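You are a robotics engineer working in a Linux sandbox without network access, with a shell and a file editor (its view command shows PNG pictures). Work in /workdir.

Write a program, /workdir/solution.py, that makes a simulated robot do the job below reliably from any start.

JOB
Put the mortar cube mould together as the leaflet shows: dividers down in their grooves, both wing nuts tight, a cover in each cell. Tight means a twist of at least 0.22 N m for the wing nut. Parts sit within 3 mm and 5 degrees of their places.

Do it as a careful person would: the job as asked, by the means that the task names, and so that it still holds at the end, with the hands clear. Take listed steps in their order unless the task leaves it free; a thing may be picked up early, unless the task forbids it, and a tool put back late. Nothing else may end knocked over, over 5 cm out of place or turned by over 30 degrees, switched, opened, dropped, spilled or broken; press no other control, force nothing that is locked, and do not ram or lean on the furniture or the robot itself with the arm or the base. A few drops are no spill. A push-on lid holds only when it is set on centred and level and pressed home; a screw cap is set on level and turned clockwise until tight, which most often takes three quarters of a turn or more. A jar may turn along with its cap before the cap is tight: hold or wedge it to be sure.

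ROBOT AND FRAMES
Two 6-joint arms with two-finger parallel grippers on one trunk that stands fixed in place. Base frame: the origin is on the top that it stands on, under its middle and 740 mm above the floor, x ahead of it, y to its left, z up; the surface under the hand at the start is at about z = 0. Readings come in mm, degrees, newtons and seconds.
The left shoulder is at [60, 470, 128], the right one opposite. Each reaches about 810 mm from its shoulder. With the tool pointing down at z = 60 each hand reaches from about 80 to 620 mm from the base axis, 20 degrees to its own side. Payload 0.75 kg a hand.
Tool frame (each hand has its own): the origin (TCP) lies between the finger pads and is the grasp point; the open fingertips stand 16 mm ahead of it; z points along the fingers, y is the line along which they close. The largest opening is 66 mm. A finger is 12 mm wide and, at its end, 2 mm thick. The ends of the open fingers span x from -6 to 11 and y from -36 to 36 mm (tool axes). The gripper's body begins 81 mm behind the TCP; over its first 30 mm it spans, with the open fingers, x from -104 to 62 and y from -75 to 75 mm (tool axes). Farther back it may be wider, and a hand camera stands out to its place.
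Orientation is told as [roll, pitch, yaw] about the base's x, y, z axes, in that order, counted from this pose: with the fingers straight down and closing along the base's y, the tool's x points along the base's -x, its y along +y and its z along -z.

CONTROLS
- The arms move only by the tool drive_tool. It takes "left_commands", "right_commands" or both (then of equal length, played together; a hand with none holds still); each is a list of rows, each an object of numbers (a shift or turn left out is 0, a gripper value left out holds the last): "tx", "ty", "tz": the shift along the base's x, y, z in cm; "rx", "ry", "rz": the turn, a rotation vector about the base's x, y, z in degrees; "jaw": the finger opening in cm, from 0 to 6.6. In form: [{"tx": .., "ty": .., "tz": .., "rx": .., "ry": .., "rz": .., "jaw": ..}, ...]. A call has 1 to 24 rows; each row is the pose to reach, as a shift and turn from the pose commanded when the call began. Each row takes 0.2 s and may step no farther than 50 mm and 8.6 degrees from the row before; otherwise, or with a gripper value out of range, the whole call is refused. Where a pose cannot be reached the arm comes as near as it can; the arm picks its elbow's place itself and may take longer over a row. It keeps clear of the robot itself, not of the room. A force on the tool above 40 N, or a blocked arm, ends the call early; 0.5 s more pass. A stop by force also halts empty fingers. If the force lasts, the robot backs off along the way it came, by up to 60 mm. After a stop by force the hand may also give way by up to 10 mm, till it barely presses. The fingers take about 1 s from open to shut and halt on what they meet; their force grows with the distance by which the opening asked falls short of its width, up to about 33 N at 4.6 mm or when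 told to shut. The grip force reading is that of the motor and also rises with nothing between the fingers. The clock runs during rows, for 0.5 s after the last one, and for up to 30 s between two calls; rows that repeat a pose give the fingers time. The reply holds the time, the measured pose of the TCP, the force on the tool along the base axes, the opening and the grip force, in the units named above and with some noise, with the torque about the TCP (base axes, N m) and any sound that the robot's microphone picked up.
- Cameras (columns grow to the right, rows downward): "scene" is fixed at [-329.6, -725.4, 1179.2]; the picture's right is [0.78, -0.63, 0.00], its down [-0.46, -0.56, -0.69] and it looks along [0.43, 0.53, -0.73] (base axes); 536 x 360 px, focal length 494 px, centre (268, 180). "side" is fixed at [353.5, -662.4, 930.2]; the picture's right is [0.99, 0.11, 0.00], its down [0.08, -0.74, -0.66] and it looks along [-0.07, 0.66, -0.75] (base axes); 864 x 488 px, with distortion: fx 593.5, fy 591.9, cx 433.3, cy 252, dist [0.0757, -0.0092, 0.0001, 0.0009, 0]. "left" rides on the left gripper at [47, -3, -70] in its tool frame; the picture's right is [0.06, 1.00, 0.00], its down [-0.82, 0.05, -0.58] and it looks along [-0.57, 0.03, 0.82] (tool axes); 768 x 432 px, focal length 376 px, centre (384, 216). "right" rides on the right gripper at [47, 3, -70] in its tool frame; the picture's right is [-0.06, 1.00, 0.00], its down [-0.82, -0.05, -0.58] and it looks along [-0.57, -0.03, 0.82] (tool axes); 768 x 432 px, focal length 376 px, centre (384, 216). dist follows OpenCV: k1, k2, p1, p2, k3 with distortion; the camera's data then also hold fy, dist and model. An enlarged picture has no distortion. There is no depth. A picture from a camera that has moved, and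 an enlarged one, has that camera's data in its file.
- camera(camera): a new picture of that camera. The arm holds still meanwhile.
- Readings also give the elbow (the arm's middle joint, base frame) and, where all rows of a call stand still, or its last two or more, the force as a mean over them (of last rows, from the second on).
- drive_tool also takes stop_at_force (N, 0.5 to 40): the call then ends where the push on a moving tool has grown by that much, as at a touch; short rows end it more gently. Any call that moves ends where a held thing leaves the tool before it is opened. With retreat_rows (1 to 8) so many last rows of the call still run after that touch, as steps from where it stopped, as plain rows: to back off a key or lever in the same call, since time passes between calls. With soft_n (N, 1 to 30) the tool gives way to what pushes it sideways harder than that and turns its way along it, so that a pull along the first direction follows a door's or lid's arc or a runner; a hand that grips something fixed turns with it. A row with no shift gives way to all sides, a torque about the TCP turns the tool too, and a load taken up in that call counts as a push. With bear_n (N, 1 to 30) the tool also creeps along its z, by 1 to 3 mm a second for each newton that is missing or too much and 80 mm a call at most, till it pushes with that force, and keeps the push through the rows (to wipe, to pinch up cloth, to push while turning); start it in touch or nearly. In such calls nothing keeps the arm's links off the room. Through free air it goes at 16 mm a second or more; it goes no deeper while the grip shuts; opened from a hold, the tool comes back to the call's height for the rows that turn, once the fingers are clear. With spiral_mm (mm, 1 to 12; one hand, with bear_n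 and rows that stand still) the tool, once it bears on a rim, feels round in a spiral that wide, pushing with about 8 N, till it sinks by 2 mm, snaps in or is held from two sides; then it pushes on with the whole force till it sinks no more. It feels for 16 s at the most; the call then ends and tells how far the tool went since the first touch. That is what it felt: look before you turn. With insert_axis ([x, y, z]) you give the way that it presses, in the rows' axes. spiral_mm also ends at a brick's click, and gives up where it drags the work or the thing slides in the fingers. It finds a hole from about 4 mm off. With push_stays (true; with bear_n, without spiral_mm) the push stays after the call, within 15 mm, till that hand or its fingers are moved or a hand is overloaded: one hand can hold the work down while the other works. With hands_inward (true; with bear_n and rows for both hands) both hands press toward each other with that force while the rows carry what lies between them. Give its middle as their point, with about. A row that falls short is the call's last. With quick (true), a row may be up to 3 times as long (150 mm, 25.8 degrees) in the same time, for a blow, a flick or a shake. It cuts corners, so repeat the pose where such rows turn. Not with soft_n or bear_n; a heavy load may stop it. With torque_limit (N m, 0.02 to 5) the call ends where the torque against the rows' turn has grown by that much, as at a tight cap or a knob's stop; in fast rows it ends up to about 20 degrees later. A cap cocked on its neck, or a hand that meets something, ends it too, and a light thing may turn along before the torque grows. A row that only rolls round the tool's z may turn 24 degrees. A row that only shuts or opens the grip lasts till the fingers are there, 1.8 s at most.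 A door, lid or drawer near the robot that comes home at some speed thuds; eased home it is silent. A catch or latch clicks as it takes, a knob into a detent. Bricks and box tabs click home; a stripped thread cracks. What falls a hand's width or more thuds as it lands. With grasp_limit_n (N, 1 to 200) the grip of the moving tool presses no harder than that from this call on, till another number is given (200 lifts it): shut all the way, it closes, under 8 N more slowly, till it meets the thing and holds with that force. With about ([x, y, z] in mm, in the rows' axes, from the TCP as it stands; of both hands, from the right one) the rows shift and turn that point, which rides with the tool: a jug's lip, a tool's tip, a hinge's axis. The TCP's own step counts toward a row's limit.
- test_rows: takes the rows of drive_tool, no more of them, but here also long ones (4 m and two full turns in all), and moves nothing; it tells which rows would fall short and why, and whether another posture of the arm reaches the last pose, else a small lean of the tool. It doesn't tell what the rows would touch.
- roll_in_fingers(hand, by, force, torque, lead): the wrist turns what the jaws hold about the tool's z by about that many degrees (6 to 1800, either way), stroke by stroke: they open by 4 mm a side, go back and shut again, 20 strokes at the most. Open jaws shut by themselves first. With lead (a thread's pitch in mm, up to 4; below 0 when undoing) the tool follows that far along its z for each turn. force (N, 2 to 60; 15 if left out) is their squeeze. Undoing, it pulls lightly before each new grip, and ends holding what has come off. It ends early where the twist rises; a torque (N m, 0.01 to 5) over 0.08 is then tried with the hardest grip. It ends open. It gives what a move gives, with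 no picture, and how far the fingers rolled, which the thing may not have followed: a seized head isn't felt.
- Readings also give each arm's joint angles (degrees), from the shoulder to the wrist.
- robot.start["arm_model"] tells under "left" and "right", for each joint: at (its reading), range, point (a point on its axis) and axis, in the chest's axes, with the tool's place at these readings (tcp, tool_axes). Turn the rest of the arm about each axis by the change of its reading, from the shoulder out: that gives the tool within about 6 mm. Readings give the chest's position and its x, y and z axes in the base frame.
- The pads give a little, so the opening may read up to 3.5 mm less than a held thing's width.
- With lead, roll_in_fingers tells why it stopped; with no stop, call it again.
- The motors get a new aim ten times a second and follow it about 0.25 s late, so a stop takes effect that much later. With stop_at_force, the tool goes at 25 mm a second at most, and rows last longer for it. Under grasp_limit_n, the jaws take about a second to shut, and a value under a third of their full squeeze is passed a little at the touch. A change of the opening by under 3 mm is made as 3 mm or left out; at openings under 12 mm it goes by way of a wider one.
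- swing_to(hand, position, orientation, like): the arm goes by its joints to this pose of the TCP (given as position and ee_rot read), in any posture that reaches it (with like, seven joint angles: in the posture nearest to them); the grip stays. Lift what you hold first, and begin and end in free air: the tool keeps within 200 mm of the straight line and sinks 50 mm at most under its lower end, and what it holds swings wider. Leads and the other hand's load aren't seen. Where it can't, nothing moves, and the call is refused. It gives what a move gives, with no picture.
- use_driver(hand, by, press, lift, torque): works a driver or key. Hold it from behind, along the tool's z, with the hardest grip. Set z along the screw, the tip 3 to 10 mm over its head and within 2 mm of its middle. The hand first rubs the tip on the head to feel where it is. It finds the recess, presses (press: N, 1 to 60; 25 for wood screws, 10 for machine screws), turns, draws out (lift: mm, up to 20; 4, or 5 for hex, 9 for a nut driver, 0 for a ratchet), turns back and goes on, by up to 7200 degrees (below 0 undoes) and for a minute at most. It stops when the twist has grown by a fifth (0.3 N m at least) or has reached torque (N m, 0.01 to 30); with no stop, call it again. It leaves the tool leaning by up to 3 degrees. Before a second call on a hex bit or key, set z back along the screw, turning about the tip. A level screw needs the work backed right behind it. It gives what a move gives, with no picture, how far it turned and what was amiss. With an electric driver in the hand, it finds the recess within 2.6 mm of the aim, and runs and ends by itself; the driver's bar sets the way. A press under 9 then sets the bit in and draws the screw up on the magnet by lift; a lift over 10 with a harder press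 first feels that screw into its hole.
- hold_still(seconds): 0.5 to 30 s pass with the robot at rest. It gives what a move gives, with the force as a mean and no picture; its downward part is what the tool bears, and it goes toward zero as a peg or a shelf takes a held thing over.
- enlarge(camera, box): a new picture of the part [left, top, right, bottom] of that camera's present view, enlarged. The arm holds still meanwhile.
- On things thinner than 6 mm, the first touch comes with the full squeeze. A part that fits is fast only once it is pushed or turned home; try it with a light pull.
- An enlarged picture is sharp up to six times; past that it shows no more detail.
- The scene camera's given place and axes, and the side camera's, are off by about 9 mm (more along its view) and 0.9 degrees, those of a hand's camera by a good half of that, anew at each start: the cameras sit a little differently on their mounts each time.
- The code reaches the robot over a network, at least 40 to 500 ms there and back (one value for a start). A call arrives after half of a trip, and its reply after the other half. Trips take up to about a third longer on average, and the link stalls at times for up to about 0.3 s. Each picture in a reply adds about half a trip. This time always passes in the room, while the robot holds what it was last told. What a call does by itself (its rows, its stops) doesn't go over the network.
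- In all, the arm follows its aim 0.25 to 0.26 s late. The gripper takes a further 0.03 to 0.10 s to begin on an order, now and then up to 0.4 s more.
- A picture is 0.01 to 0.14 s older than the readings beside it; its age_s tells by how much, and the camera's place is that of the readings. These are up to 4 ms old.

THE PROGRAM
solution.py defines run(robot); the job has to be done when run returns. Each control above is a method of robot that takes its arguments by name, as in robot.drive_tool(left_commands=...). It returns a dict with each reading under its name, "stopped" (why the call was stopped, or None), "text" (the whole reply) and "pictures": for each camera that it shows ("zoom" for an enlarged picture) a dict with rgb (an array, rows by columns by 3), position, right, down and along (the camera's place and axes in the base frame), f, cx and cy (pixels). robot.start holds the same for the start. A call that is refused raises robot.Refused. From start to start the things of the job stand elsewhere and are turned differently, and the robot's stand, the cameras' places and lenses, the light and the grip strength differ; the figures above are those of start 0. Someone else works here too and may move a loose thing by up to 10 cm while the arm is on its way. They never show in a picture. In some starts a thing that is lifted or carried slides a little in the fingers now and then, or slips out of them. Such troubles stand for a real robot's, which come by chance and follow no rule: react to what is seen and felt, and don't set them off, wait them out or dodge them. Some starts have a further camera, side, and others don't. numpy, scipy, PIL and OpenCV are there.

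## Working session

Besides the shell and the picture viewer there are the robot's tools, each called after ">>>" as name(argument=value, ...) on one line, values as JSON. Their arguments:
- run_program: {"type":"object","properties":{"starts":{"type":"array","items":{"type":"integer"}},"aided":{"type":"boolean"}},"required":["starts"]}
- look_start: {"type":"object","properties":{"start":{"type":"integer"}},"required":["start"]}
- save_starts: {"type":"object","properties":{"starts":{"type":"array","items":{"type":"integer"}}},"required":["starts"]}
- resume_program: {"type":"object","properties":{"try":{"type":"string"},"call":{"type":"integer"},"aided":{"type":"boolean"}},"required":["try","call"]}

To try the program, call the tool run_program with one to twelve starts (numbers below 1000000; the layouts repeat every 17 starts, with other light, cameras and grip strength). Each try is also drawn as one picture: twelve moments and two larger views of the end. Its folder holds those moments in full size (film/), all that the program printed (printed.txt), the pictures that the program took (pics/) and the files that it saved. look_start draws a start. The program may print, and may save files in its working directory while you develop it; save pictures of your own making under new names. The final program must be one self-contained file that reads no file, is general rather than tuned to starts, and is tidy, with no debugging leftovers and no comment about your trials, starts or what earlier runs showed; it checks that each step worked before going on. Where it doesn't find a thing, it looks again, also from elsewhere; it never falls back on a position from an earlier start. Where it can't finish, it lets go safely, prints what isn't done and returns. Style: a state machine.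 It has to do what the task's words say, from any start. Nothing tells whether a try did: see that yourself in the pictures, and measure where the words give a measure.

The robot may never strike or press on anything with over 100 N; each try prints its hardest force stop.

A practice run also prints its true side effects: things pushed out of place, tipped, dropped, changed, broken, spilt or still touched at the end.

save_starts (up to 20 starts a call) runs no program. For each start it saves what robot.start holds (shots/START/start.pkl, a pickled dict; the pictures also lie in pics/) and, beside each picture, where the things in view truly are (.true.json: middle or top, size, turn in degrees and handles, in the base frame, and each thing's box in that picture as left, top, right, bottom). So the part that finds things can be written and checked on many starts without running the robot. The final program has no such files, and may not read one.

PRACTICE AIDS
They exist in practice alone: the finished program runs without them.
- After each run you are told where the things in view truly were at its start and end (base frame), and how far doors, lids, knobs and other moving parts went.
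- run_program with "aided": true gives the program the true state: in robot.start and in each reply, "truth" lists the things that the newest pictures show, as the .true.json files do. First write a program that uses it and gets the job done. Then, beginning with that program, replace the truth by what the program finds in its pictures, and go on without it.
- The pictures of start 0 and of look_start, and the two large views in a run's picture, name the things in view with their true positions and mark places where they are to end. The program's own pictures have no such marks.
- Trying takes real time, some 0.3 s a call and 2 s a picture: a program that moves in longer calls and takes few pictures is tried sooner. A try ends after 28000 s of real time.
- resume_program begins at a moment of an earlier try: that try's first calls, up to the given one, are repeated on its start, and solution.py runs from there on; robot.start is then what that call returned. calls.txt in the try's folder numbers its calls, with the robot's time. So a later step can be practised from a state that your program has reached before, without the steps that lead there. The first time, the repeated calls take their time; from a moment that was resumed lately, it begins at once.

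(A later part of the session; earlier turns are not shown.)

```bash
cd /workdir
for s in 68 75; do grep -n -B7 "fell short" runs/038_start$s/log.txt | cut -c1-200 | sed 's/hand \[[^]]*\]//; s/; the commanded.*//; s/(me.*//' | grep -v -E "INSERT|GRASP|REACH" | head -16; done; grep -E "wing nut \[" runs/038_start88/log.txt | sed -n '6,16p' | sed 's/hand \[[^]]*\]//; s/(me.*//' | cut -c1-190
```

```text
51- 127  187.0   look#30 x1 l  sup [0.88 1979.69] 0.5s | wall [-0.7 -0.1 0.5 0.1 0.5 -0.1] sup [0.88 921.02 0.78] gap 13.7 truth [479.0, 70.0, 53.0] yaw 98.0 tilt 1 
52- 128  187.0   plan wall left at [491 92 28] -> seat [396 138 14] tilt 10/10 q3 56/72 cost 0.6 early 0 0.0s
53- 129  190.6 STOP drive_tool stopped in row 9 (left hand): the held thing left the tool
54- 129  190.6    from [-42.1 43.2 54.6 -4.2 73.6 -140.1] to [-51.4 33.7 69.2 8.4 84.1 36.7] rows 40 row4 [-42.1 38.3 54.6 -4.2 78.5 -140.1] now [-42.1 32.6 54.7 -4.2 82.6 -140.1] F [-7.7 7.2 0.6]
55- 129  190.6 ** carry: the left hand was stopped: stopped in row 9 (left hand): the held thing left the tool
56- 129  190.6 RECOVER
57- 132  194.4 SEEK
58: 135  200.8 ** seek: the left hand fell short
53- 135  224.4   look#29 x2 l  sup [0.91 912.65] 0.5s | wall [0.1 0.2 0.0 0.0 0.0 0.2] sup [0.96 343.75 0.95] gap 29.6 truth [436.0, 21.0, 25.0] yaw 92.0 tilt 0 
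55- 143  237.9 STOP drive_tool stopped in row 8 (left hand): the held thing left the tool
56- 143  237.9    from [-47.2 47.6 51.7 -7.0 74.2 -134.3] to [-47.2 46.7 48.6 -6.9 78.2 -134.8] rows 6 row4 [-47.2 46.8 49.2 -6.9 77.5 -134.7] now [-47.1 45.5 48.1 -7.0 78.4 -135.0] F [-10.1 10.9 -2.3
57- 143  237.9 ** grasp: the left hand was stopped: stopped in row 8 (left hand): the held thing left the tool
58- 143  237.9 RECOVER
59- 146  241.2 SEEK
60: 149  251.2 ** seek: the left hand fell short
--
65- 156  255.7   plan wall left at [420 9 0] -> seat [360 65 14] tilt 10/10 q3 51/59 cost 2.3 early 0 0.0s
67- 159  266.1   look#31 x2 l  sup [0.90 847.14] 0.5s | wall [0.2 0.2 0.0 0.0 0.0 0.2] sup [0.96 333.60 0.94] gap 30.0 truth [440.0, 20.0, 25.0] yaw 92.0 tilt 0 
69- 166  279.0 CARRY
70- 168  279.0   look#33 x1 l  sup [0.88 2680.83] 0.6s | wall [-1.1 0.0 1.2 -0.8 -0.3 -0.0] sup [0.92 765.91 0.86] gap 13.7 truth [444.0, 18.0, 57.0] yaw 93.0 tilt 1 (
71- 169  279.0   plan wall left at [423 7 31] -> seat [360 64 14] tilt 11/10 q3 45/57 cost 1.0 early 0 0.0s
72: 173  299.0 ** carry: the left hand fell short
 599 1226.6   look#197 x1 r  sup [0.86 5841.34] 1.2s | wing nut [0.1 0.0 -0.1 -0.0 0.1 -0.1] sup [0.93 374.11 0.90] gap 42.9 truth [327.0, -70.0, 109.0] yaw -162.0 tilt 0 
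 604 1235.9   look#199 x1 r  sup [0.85 6251.01] 1.3s | wing nut [-0.0 0.2 -0.2 -0.4 0.0 0.2] sup [0.90 492.63 0.89] gap 57.9 truth [327.0, -70.0, 109.0] yaw -162.0 tilt 0 
 611 1261.5   look#200 x1 l  sup [0.89 267.75] 0.2s | wing nut [0.2 0.3 0.0 0.0 0.2 0.2] sup [0.89 239.46 0.89] gap 57.8 truth [466.0, 61.0, 9.0] yaw 47.0 tilt 90 
 621 1280.1   look#202 x1 l  sup [0.90 1110.10] 0.5s | wing nut [1.6 0.1 -0.0 -0.3 0.3 -0.1] sup [0.84 226.74 0.83] gap 42.9 truth [464.0, 62.0, 32.0] yaw 47.0 tilt 90 
 626 1295.9   look#204 x1 l  sup [0.87 1702.38] 0.4s | wing nut [0.1 -0.1 0.1 0.5 0.1 0.2] sup [0.88 455.36 0.87] gap 42.9 truth [445.0, 281.0, 33.0] yaw 149.0 tilt 90 
 631 1306.9   look#205 x1 l  sup [0.86 744.47] 0.2s | wing nut [3.5 0.6 0.0 -0.1 16.4 -0.2] sup [0.90 255.77 0.89] gap 57.9 truth [442.0, 283.0, 9.0] yaw 149.0 tilt 90 
 635 1320.0   look#206 x1 l  sup [0.88 453.57] 0.2s | wing nut [-0.0 0.4 -0.0 -0.0 1.8 -0.0] sup [0.92 198.49 0.91] gap 26.9 truth [442.0, 283.0, 9.0] yaw 149.0 tilt 90 
 644 1336.0   look#208 x1 l  sup [0.85 1729.56] 0.5s | wing nut [-0.2 0.3 -0.0 0.2 0.2 0.7] sup [0.85 317.12 0.82] gap 11.7 truth [445.0, 283.0, 32.0] yaw 148.0 tilt 90 
 648 1348.5   look#210 x1 l  sup [0.88 1599.15] 0.4s | wing nut [-0.2 0.0 2.5 -0.4 0.2 -0.5] sup [0.90 299.81 0.89] gap 11.6 truth [444.0, 283.0, 32.0] yaw -151.0 tilt 89 
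 653 1359.7   look#211 x1 l  sup [0.88 601.50] 0.2s | wing nut [-3.2 1.9 0.1 -0.1 -16.9 0.8] sup [0.93 210.74 0.91] gap 26.6 truth [448.0, 281.0, 9.0] yaw -151.0 tilt 90 
 657 1368.3   look#212 x1 l  sup [0.84 641.34] 0.2s | wing nut [0.2 -0.1 -0.0 -0.0 -0.1 -0.1] sup [0.92 217.35 0.91] gap 26.6 truth [448.0, 281.0, 9.0] yaw -151.0 tilt 90 
```

```bash
cd /workdir; wc -l src/*.py; ls; ls backup
```

```text
   230 src/a_geometry.py
   184 src/b_parts.py
   302 src/c_vision.py
   129 src/c_vision_find.py
   319 src/d_arm.py
   318 src/e_bench.py
   216 src/g_plan.py
    99 src/h_wrench.py
   356 src/i_job.py
  2153 total
backup
exp
mk.sh
pics
runs
shots
solution.py
src
start0
tools
view
src_0204
src_0245
src_0330
src_0425
```

```bash
cd /workdir; cat src/a_geometry.py src/b_parts.py
```

```text
import copy
import itertools
import re
from enum import Enum, auto

import cv2
import numpy as np
from scipy import ndimage
from scipy.spatial import ConvexHull
from scipy.spatial.transform import Rotation

# ---------------------------------------------------------------- geometry

X, Y, Z = np.eye(3)
DOWN = np.diag([-1.0, 1.0, -1.0])
norm, inv = np.linalg.norm, np.linalg.inv


def unit(v):
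    return v / np.maximum(norm(v, axis=-1, keepdims=True), 1e-12)


def turn(vector):
    """Rotation matrix of a rotation vector in degrees."""
    return cv2.Rodrigues(np.radians(np.asarray(vector, float)))[0]


def turn_of(R):
    """Rotation vector in degrees of a rotation matrix."""
    return Rotation.from_matrix(R[:3, :3]).as_rotvec(degrees=True)


def spin(axis, degrees):
    """Rotation matrices about a unit axis, for one angle or an array of them."""
    x, y, z = axis
    a, K = np.radians(np.asarray(degrees, float))[..., None, None], np.array([[0, -z, y], [z, 0, -x], [-y, x, 0]])
    return np.eye(3) + np.sin(a) * K + (1 - np.cos(a)) * (K @ K)


def frame(p=(0, 0, 0), R=np.eye(3)):
    T = np.zeros(np.broadcast_shapes(np.shape(p)[:-1], R.shape[:-2]) + (4, 4))
    T[..., :3, :3], T[..., :3, 3], T[..., 3, 3] = R, p, 1
    return T


def flat(x, y, yaw, z=0.0):
    return frame((x, y, z), spin(Z, yaw))


def carry(T, points):
    return np.asarray(points, float) @ T[:3, :3].T + T[:3, 3]


def nudge(T, step):
    """T shifted and turned (mm, degrees) in its own axes."""
    return T @ frame(step[:3], turn(step[3:]))


def step_between(A, B):
    D = inv(A) @ B
    return np.r_[D[:3, 3], turn_of(D)]


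def shifted(T, v):
    return frame(T[..., :3, 3] + v, T[..., :3, :3])


def yaw_of(T):
    return np.degrees(np.arctan2(T[1, 0], T[0, 0]))


def angle(a, b):
    return np.degrees(np.arccos(np.clip(unit(a) @ unit(b), -1, 1)))


def wrap(a, period=360):
    return (a + period / 2) % period - period / 2


def corners(low, high):
    return np.array(list(itertools.product(*zip(low, high))), float)


class Solid:
    """A convex body, given by points that span it."""

    def __init__(self, points):
        hull = ConvexHull(points)
        self.points = hull.points[hull.vertices]
        self.triangles = hull.points[hull.simplices]
        self.planes = np.unique(hull.equations.round(5), axis=0)
        self.middle = (self.points.min(0) + self.points.max(0)) / 2
        self.radius = norm(self.points - self.middle, axis=1).max()

    def hides(self, points, eye):
        """Which of the points the body hides from the eye."""
        ray = points - eye
        to_middle = self.middle - eye
        t = np.clip(ray @ to_middle / np.einsum("ij,ij->i", ray, ray), 0, 1)
        near = norm(ray * t[:, None] - to_middle, axis=1) < self.radius
        if near.any():
            start = self.planes[:, :3] @ eye + self.planes[:, 3]
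            slope = ray[near] @ self.planes[:, :3].T
            slope[np.abs(slope) < 1e-9] = 1e-9
            t = -start / slope
            enter = np.where(slope < 0, t, 0).max(1)
            leave = np.where(slope > 0, t, 1).min(1)
            near[near] = np.maximum(enter, 0) < np.minimum(leave, 1)
        return near

    def distance(self, points):
        return (points @ self.planes[:, :3].T + self.planes[:, 3]).max(-1)

    def skin(self, spacing):
        """Points all over its surface."""
        points = []
        for a, b, c in self.triangles:
            n = int(max(norm(b - a), norm(c - a), norm(c - b)) / spacing) + 1
            u, v = np.triu_indices(n + 1)
            points.append(a + np.outer(u / n, b - a) + np.outer(1 - v / n, c - a))
        points = np.vstack(points)
        return np.vstack([self.points, points[np.unique(np.round(points / spacing), axis=0, return_index=True)[1]]])


class Shape:
    """A rigid part: sampled edges that a camera can see, and convex solids."""

    SPACING = 0.7

    def __init__(self, name, paint, weight=0.0, period=360):
        self.name, self.paint, self.weight, self.period = name, paint, weight, period
        self.runs, self.cones, self.solids = [], [], []

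    def _add(self, *columns):
        self.runs.append(np.stack(np.broadcast_arrays(*columns), 1))

    def edge(self, a, b, n1, n2, hollow=False):
        """A straight edge between two faces with the outward normals n1 and n2."""
        a, b, n1, n2 = (np.asarray(v, float) for v in (a, b, n1, n2))
        length = norm(b - a)
        count = int(length / self.SPACING + 0.618) + 1
        t = (np.arange(count) + 0.5) / count
        for piece in np.array_split(t, int(length / 43.3) + 1):
            self._faces(a + piece[:, None] * (b - a), unit(b - a), n1, n2, hollow)

    def _faces(self, points, tangent, n1, n2, hollow):
        cos = np.sum(n1 * n2, -1, keepdims=True)
        sign = 1 if hollow else -1
        self._add(points, tangent, n1, n2, sign * unit(n2 - cos * n1), sign * unit(n1 - cos * n2))

    def rim(self, x, y, z, r, up=1, bore=False, hollow=False):
        """The circle where a level face meets an upright cylinder or bore."""
        for quarter in np.array_split(np.linspace(0, 2 * np.pi, 64, endpoint=False), 4):
            out = np.c_[np.cos(quarter), np.sin(quarter), 0 * quarter]
            self._faces([x, y, z] + r * out, np.cross(Z, out), Z * up, -out if bore else out, hollow)

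    def outline(self, points, normal, depth, skip=(), back=True):
        """Edges of a prism: points go anticlockwise round its face, and it reaches depth behind."""
        points, normal = np.asarray(points, float), np.asarray(normal, float)
        along = np.roll(points, -1, 0) - points
        out = unit(np.cross(along, normal))
        for k, p in enumerate(points):
            q = p - normal * depth
            if k not in skip:
                self.edge(p, p + along[k], normal, out[k])
                if back:
                    self.edge(q, q + along[k], -normal, out[k])
                if (k - 1) % len(points) not in skip:
                    self.edge(p, q, out[k - 1], out[k], np.cross(along[k - 1], along[k]) @ normal < 0)

    def block(self, low, high):
        self.solids.append(Solid(corners(low, high)))

    def box(self, low, high, **how):
        (x0, y0, z0), (x1, y1, z1) = low, high
        self.outline([(x0, y0, z1), (x1, y0, z1), (x1, y1, z1), (x0, y1, z1)], Z, z1 - z0, **how)
        self.block(low, high)

    def cone(self, x, y, z0, r0, z1, r1, seen=True):
        """An upright cylinder or cone, whose outline depends on the view."""
        if seen:
            self.cones.append((x, y, z0, r0, z1, r1))
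        a = np.linspace(0, 2 * np.pi, 12, endpoint=False)
        self.solids.append(Solid(np.vstack([np.c_[x + r * np.cos(a), y + r * np.sin(a), z + 0 * a]
                                            for z, r in ((z0, r0), (z1, r1))])))

    def finish(self, spacing=6.0):
        self.points = np.vstack([s.points for s in self.solids])
        self.middle = (self.points.min(0) + self.points.max(0)) / 2
        self.radius = norm(self.points - self.middle, axis=1).max()
        self.skin = np.vstack([s.skin(spacing) for s in self.solids])
        self.samples = np.concatenate(self.runs + [np.zeros((0, 6, 3))])
        self.run_of = np.repeat(np.arange(len(self.runs)), [len(r) for r in self.runs])
        return self

    def edges_for(self, eye):
        """Samples (point, tangent, two normals, two ways into the faces) and their run numbers."""
        samples, runs, run = [self.samples], [self.run_of], len(self.runs)
        for x, y, z0, r0, z1, r1 in self.cones:
            dx, dy = eye[0] - x, eye[1] - y
            cos = (r0 + (r1 - r0) * (eye[2] - z0) / (z1 - z0)) / max(np.hypot(dx, dy), 1e-6)
            count = int((z1 - z0) / self.SPACING + 0.618) + 1
            t = ((np.arange(count) + 0.5) / count)[:, None]
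            for side in (-1, 1) if abs(cos) < 0.9 else ():
                a = np.arctan2(dy, dx) + side * np.arccos(cos)
                out = np.array([np.cos(a), np.sin(a), 0])
                low, high = [x, y, z0] + r0 * out, [x, y, z1] + r1 * out
                facing = unit(eye - low) * 0.3
                samples.append(np.stack(np.broadcast_arrays(
                    low + t * (high - low), unit(high - low), out + facing, out - facing, -out, -out), 1))
                runs.append(np.full(count, run))
                run += 1
        return np.concatenate(samples), np.concatenate(runs).astype(int)

    def hides(self, points, eye):
        hidden = np.zeros(len(points), bool)
        ray = points - eye
        t = np.clip(ray @ (self.middle - eye) / np.einsum("ij,ij->i", ray, ray), 0, 1)
        near = np.flatnonzero(norm(eye + ray * t[:, None] - self.middle, axis=1) < self.radius)
        for solid in self.solids:
            if len(near):
                behind = solid.hides(points[near], eye)
                hidden[near[behind]] = True
                near = near[~behind]
        return hidden

    def distance(self, points):
        """How far the nearest of the points is from the shape; below 0 inside it."""
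        return min(s.distance(points).min() for s in self.solids)


# ---------------------------------------------------------------- the kit and the gripper (mm, N)

PLATE_TOP, PIN_TOP, STUD_TOP = 14.0, 27.5, 97.0
STUD_X, PIN_X, PIN_Y = 126.0, 99.0, 32.0
GROOVES, CELLS = (-84.0, -28.0, 28.0, 84.0), (-56.0, 0.0, 56.0)
WALL_TOP = PLATE_TOP + 50
LUG_TOP = WALL_TOP + 6
SPACER_TOP = LUG_TOP + 20
RACK_FLOOR, RACK_SLOTS = 6.0, (-54.0, -18.0, 18.0, 54.0)
PLUG = 6.0
THREAD_TOP, PITCH = 96.7, 1.25


def plate_shape():
    s = Shape("plate", "grey", period=180)
    s.box((-144.6, -54.6, 0), (144.6, 54.6, PLATE_TOP))
    for a in (-1, 1):
        s.cone(a * STUD_X, 0, PLATE_TOP, 3.95, STUD_TOP - 2, 3.95)
        s.cone(a * STUD_X, 0, STUD_TOP - 2, 3.95, STUD_TOP, 3.1, seen=False)
        s.rim(a * STUD_X, 0, STUD_TOP, 3.1)
        for y in (-PIN_Y, PIN_Y):
            s.cone(a * PIN_X, y, PLATE_TOP, 2.85, PIN_TOP - 3.5, 2.85)
            s.cone(a * PIN_X, y, PIN_TOP - 3.5, 2.85, PIN_TOP, 1.2)
            s.rim(a * PIN_X, y, PIN_TOP, 1.2)
            s.rim(a * PIN_X, y, PLATE_TOP, 2.85, hollow=True)
    return s.finish()


def wall_shape():
    """Its grooves are on its -y side."""
    s = Shape("wall", "grey", 3.8)
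    half, thick, groove, floor = 108, 6.95, 3.6, -3.05
    face = [(-half, -thick)]
    for x in GROOVES:
        face += [(x - groove, -thick), (x - groove, floor), (x + groove, floor), (x + groove, -thick)]
    face += [(half, -thick)]
    s.outline([(x, y, 50) for x, y in face + [(half, thick), (-half, thick)]], Z, 50)
    s.block((-half, floor, 0), (half, thick, 50))
    for (x0, _), (x1, _) in zip(face[::4], face[1::4]):
        s.block((x0, -thick, 0), (x1, 0, 50))
    for x in (-PIN_X, PIN_X):
        s.rim(x, 0, 50, 3.5, bore=True)
    return s.finish()


def divider_shape():
    s = Shape("divider", "brass", 1.0, 180)
    s.box((-2.85, -28.35, 0), (2.85, 28.35, 50))
    return s.finish()


def collar_shape():
    s = Shape("collar", "blue", 1.5, 180)
    (x0, y0), (x1, y1), top, lug = (85.6, 29.5), (89.45, 33.4), 19.8, 5.8
    s.outline([(-x1, -y1, top), (x1, -y1, top), (x1, y1, top), (-x1, y1, top)], Z, top)
    s.outline([(-x0, -y0, top), (-x0, y0, top), (x0, y0, top), (x0, -y0, top)], Z, top)
    for a in (-1, 1):
        s.block((-x1, a * y0, 0), (x1, a * y1, top))
        s.block((a * x0, -y1, 0), (a * x1, y1, top))
        s.box((a * x1, -a * 18, 0), (a * 141, a * 18, lug), skip=(3,))
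        s.rim(a * STUD_X, 0, lug, 4.8, bore=True)
        s.edge((a * x1, -18, lug), (a * x1, 18, lug), Z, a * X, hollow=True)
    return s.finish()


def spacer_shape():
    s = Shape("spacer", "dark", 0.2, 0)
    s.cone(0, 0, 0, 11, 20, 11)
    for z, up in ((0, -1), (20, 1)):
        s.rim(0, 0, z, 11, up)
        s.rim(0, 0, z, 4.4, up, bore=True)
    return s.finish()


def nut_shape():
    """Its wings stand out along x."""
    s = Shape("wing nut", "grey", 0.3, 180)
    s.cone(0, 0, 0, 9.05, 12.35, 9.05)
    for z, up in ((0, -1), (12.35, 1)):
        s.rim(0, 0, z, 9.05, up)
        s.rim(0, 0, z, 4.25, up, bore=True)
    for a in (-1, 1):
        wing = np.array([(a * x, -a * 2.1, z) for x, z in
                         ((8.85, 3), (15.1, 5.75), (21.85, 14.5), (21.8, 24), (14.1, 24), (7.5, 12.35))])
        s.outline(wing, -a * Y, 4.2, skip=(5,))
        s.solids.append(Solid(np.vstack([wing, wing * [1, -1, 1]])))
    return s.finish()


def cover_shape():
    s = Shape("cover", "orange", 0.4, 90)
    s.box((-23.3, -23.3, 0), (23.3, 23.3, PLUG))
    s.box((-26.7, -26.7, PLUG), (26.7, 26.7, 9.7))
    s.cone(0, 0, 9.7, 8.5, 21, 8.5)
    s.cone(0, 0, 24, 10.2, 38, 10.2)
    s.cone(0, 0, 21, 8.5, 40, 9.5, seen=False)
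    s.rim(0, 0, 9.7, 8.5, hollow=True)
    s.rim(0, 0, 39.3, 9.5)
    return s.finish()


def rack_shape():
    s = Shape("rack", "wood", period=180)
    s.box((-70, -34.9, 0), (70, 34.9, 5.5))
    ends = [-70] + [x + a * 4 for x in RACK_SLOTS for a in (-1, 1)] + [70]
    for x0, x1 in zip(ends[::2], ends[1::2]):
        s.box((x0, -34.9, 5.5), (x1, 34.9, 15.5), back=False)
    return s.finish()


def finger_shape(side):
    """In the tool's axes, with its pad at y = 0."""
    s = Shape("finger", "dark")
    front, back, heel, tip, knuckle = np.array(
        [(9, 0, 16), (-0.7, 0, 16), (-23.2, 6.1, -45), (9.1, 1.9, 16), (18.4, 21.5, -30)]) * [1, side, 1]
    s.edge(front, back, -side * Y, Z)
    s.edge(back, heel, -side * Y, -X)
    s.edge(tip, tip + 0.8 * (knuckle - tip), X, side * Y + 0.3 * Z)
    rest = np.array([(-0.7, 1.9, 16), (-23.2, 28, -45), (18, 2, -45), (18, 28, -45)]) * [1, side, 1]
    s.solids.append(Solid(np.vstack([front, back, heel, tip, knuckle, rest])))
    s.block((-23, side * 5, -78), (23, side * 43, -37))
    return s.finish()


def palm_shape():
    s = Shape("palm", "dark")
    s.block((-26, -76, -115), (31, 76, -74))
    s.block((-106, -24, -150), (-26, 24, -82))
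    s.block((31, -16, -92), (63, 16, -58))
    s.block((-36, -40, -235), (36, 40, -115))
    return s.finish(13)


def leaflet_shape():
    """Its foot runs along y, and it leans back along x."""
    s = Shape("leaflet", "white")
    up, half = np.array([152, 0, 262.5]), 213.3 * Y
    s.outline([half, -half, up - half, up + half], unit(np.cross(up, Y)), 2, back=False)
    for share in np.arange(0, 1, 0.05):
        low, high = share * up, (share + 0.05) * up
        s.solids.append(Solid([p + side * half for p in (low, high, low + 4 * X, high + 4 * X) for side in (-1, 1)]))
    s.solids.append(Solid([p + side * half for p in (4 * X, 190 * X, 40 * Z + 190 * X, 40 * Z + 25 * X) for side in (-1, 1)]))
    return s.finish(40)


def stand_shape():
    """The robot's post, which leans back, and the feet of its arms."""
    s = Shape("stand", "dark")
    s.cone(0, 0, 0, 55, 100, 45, seen=False)
    s.solids.append(Solid(np.vstack([corners((x - 30, -30, z), (x + 30, 30, z)) for x, z in ((-10, 100), (-220, 850))])))
    for y in (-470, 470):
        s.cone(60, y, 0, 110, 15, 110, seen=False)
        s.cone(60, y, 0, 65, 170, 65, seen=False)
    return s.finish(200)


def limb_shape(length):
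    s = Shape("limb", "dark")
    s.block((-45, -45, -40), (45, 45, length + 45))
    return s.finish(200)


def block_shape(low, high):
    s = Shape("block", "dark")
    s.block(low, high)
    return s.finish(500)


PLATE, WALL, DIVIDER, COLLAR = plate_shape(), wall_shape(), divider_shape(), collar_shape()
SPACER, NUT, COVER, RACK = spacer_shape(), nut_shape(), cover_shape(), rack_shape()
FINGERS, PALM, LIMB = {side: finger_shape(side) for side in (-1, 1)}, palm_shape(), limb_shape(303)
LEAFLET, STAND = leaflet_shape(), stand_shape()
KIT = {PLATE: 1, COLLAR: 1, COVER: 3, RACK: 1, WALL: 2, NUT: 2, SPACER: 2, DIVIDER: 4}
UPRIGHT, LYING, TIPPED = np.eye(4), frame((0, 12, 9), spin(X, 90)), frame((0, 10.5, 13.9), spin(X, 119))
RESTS = {shape: [UPRIGHT] for shape in KIT}
RESTS[NUT] += [LYING, TIPPED] + [LYING @ flat(0, 0, roll) for roll in (-15, 15)]


def settled(shape, T):
    """The pose that a part takes when it is let go at T on the table, and the rest that it is then in."""
    rest = max(RESTS[shape], key=lambda rest: rest[2, :3] @ T[2, :3])
    level = T @ inv(rest)
    return flat(*level[:2, 3], yaw_of(level)) @ rest, rest
```

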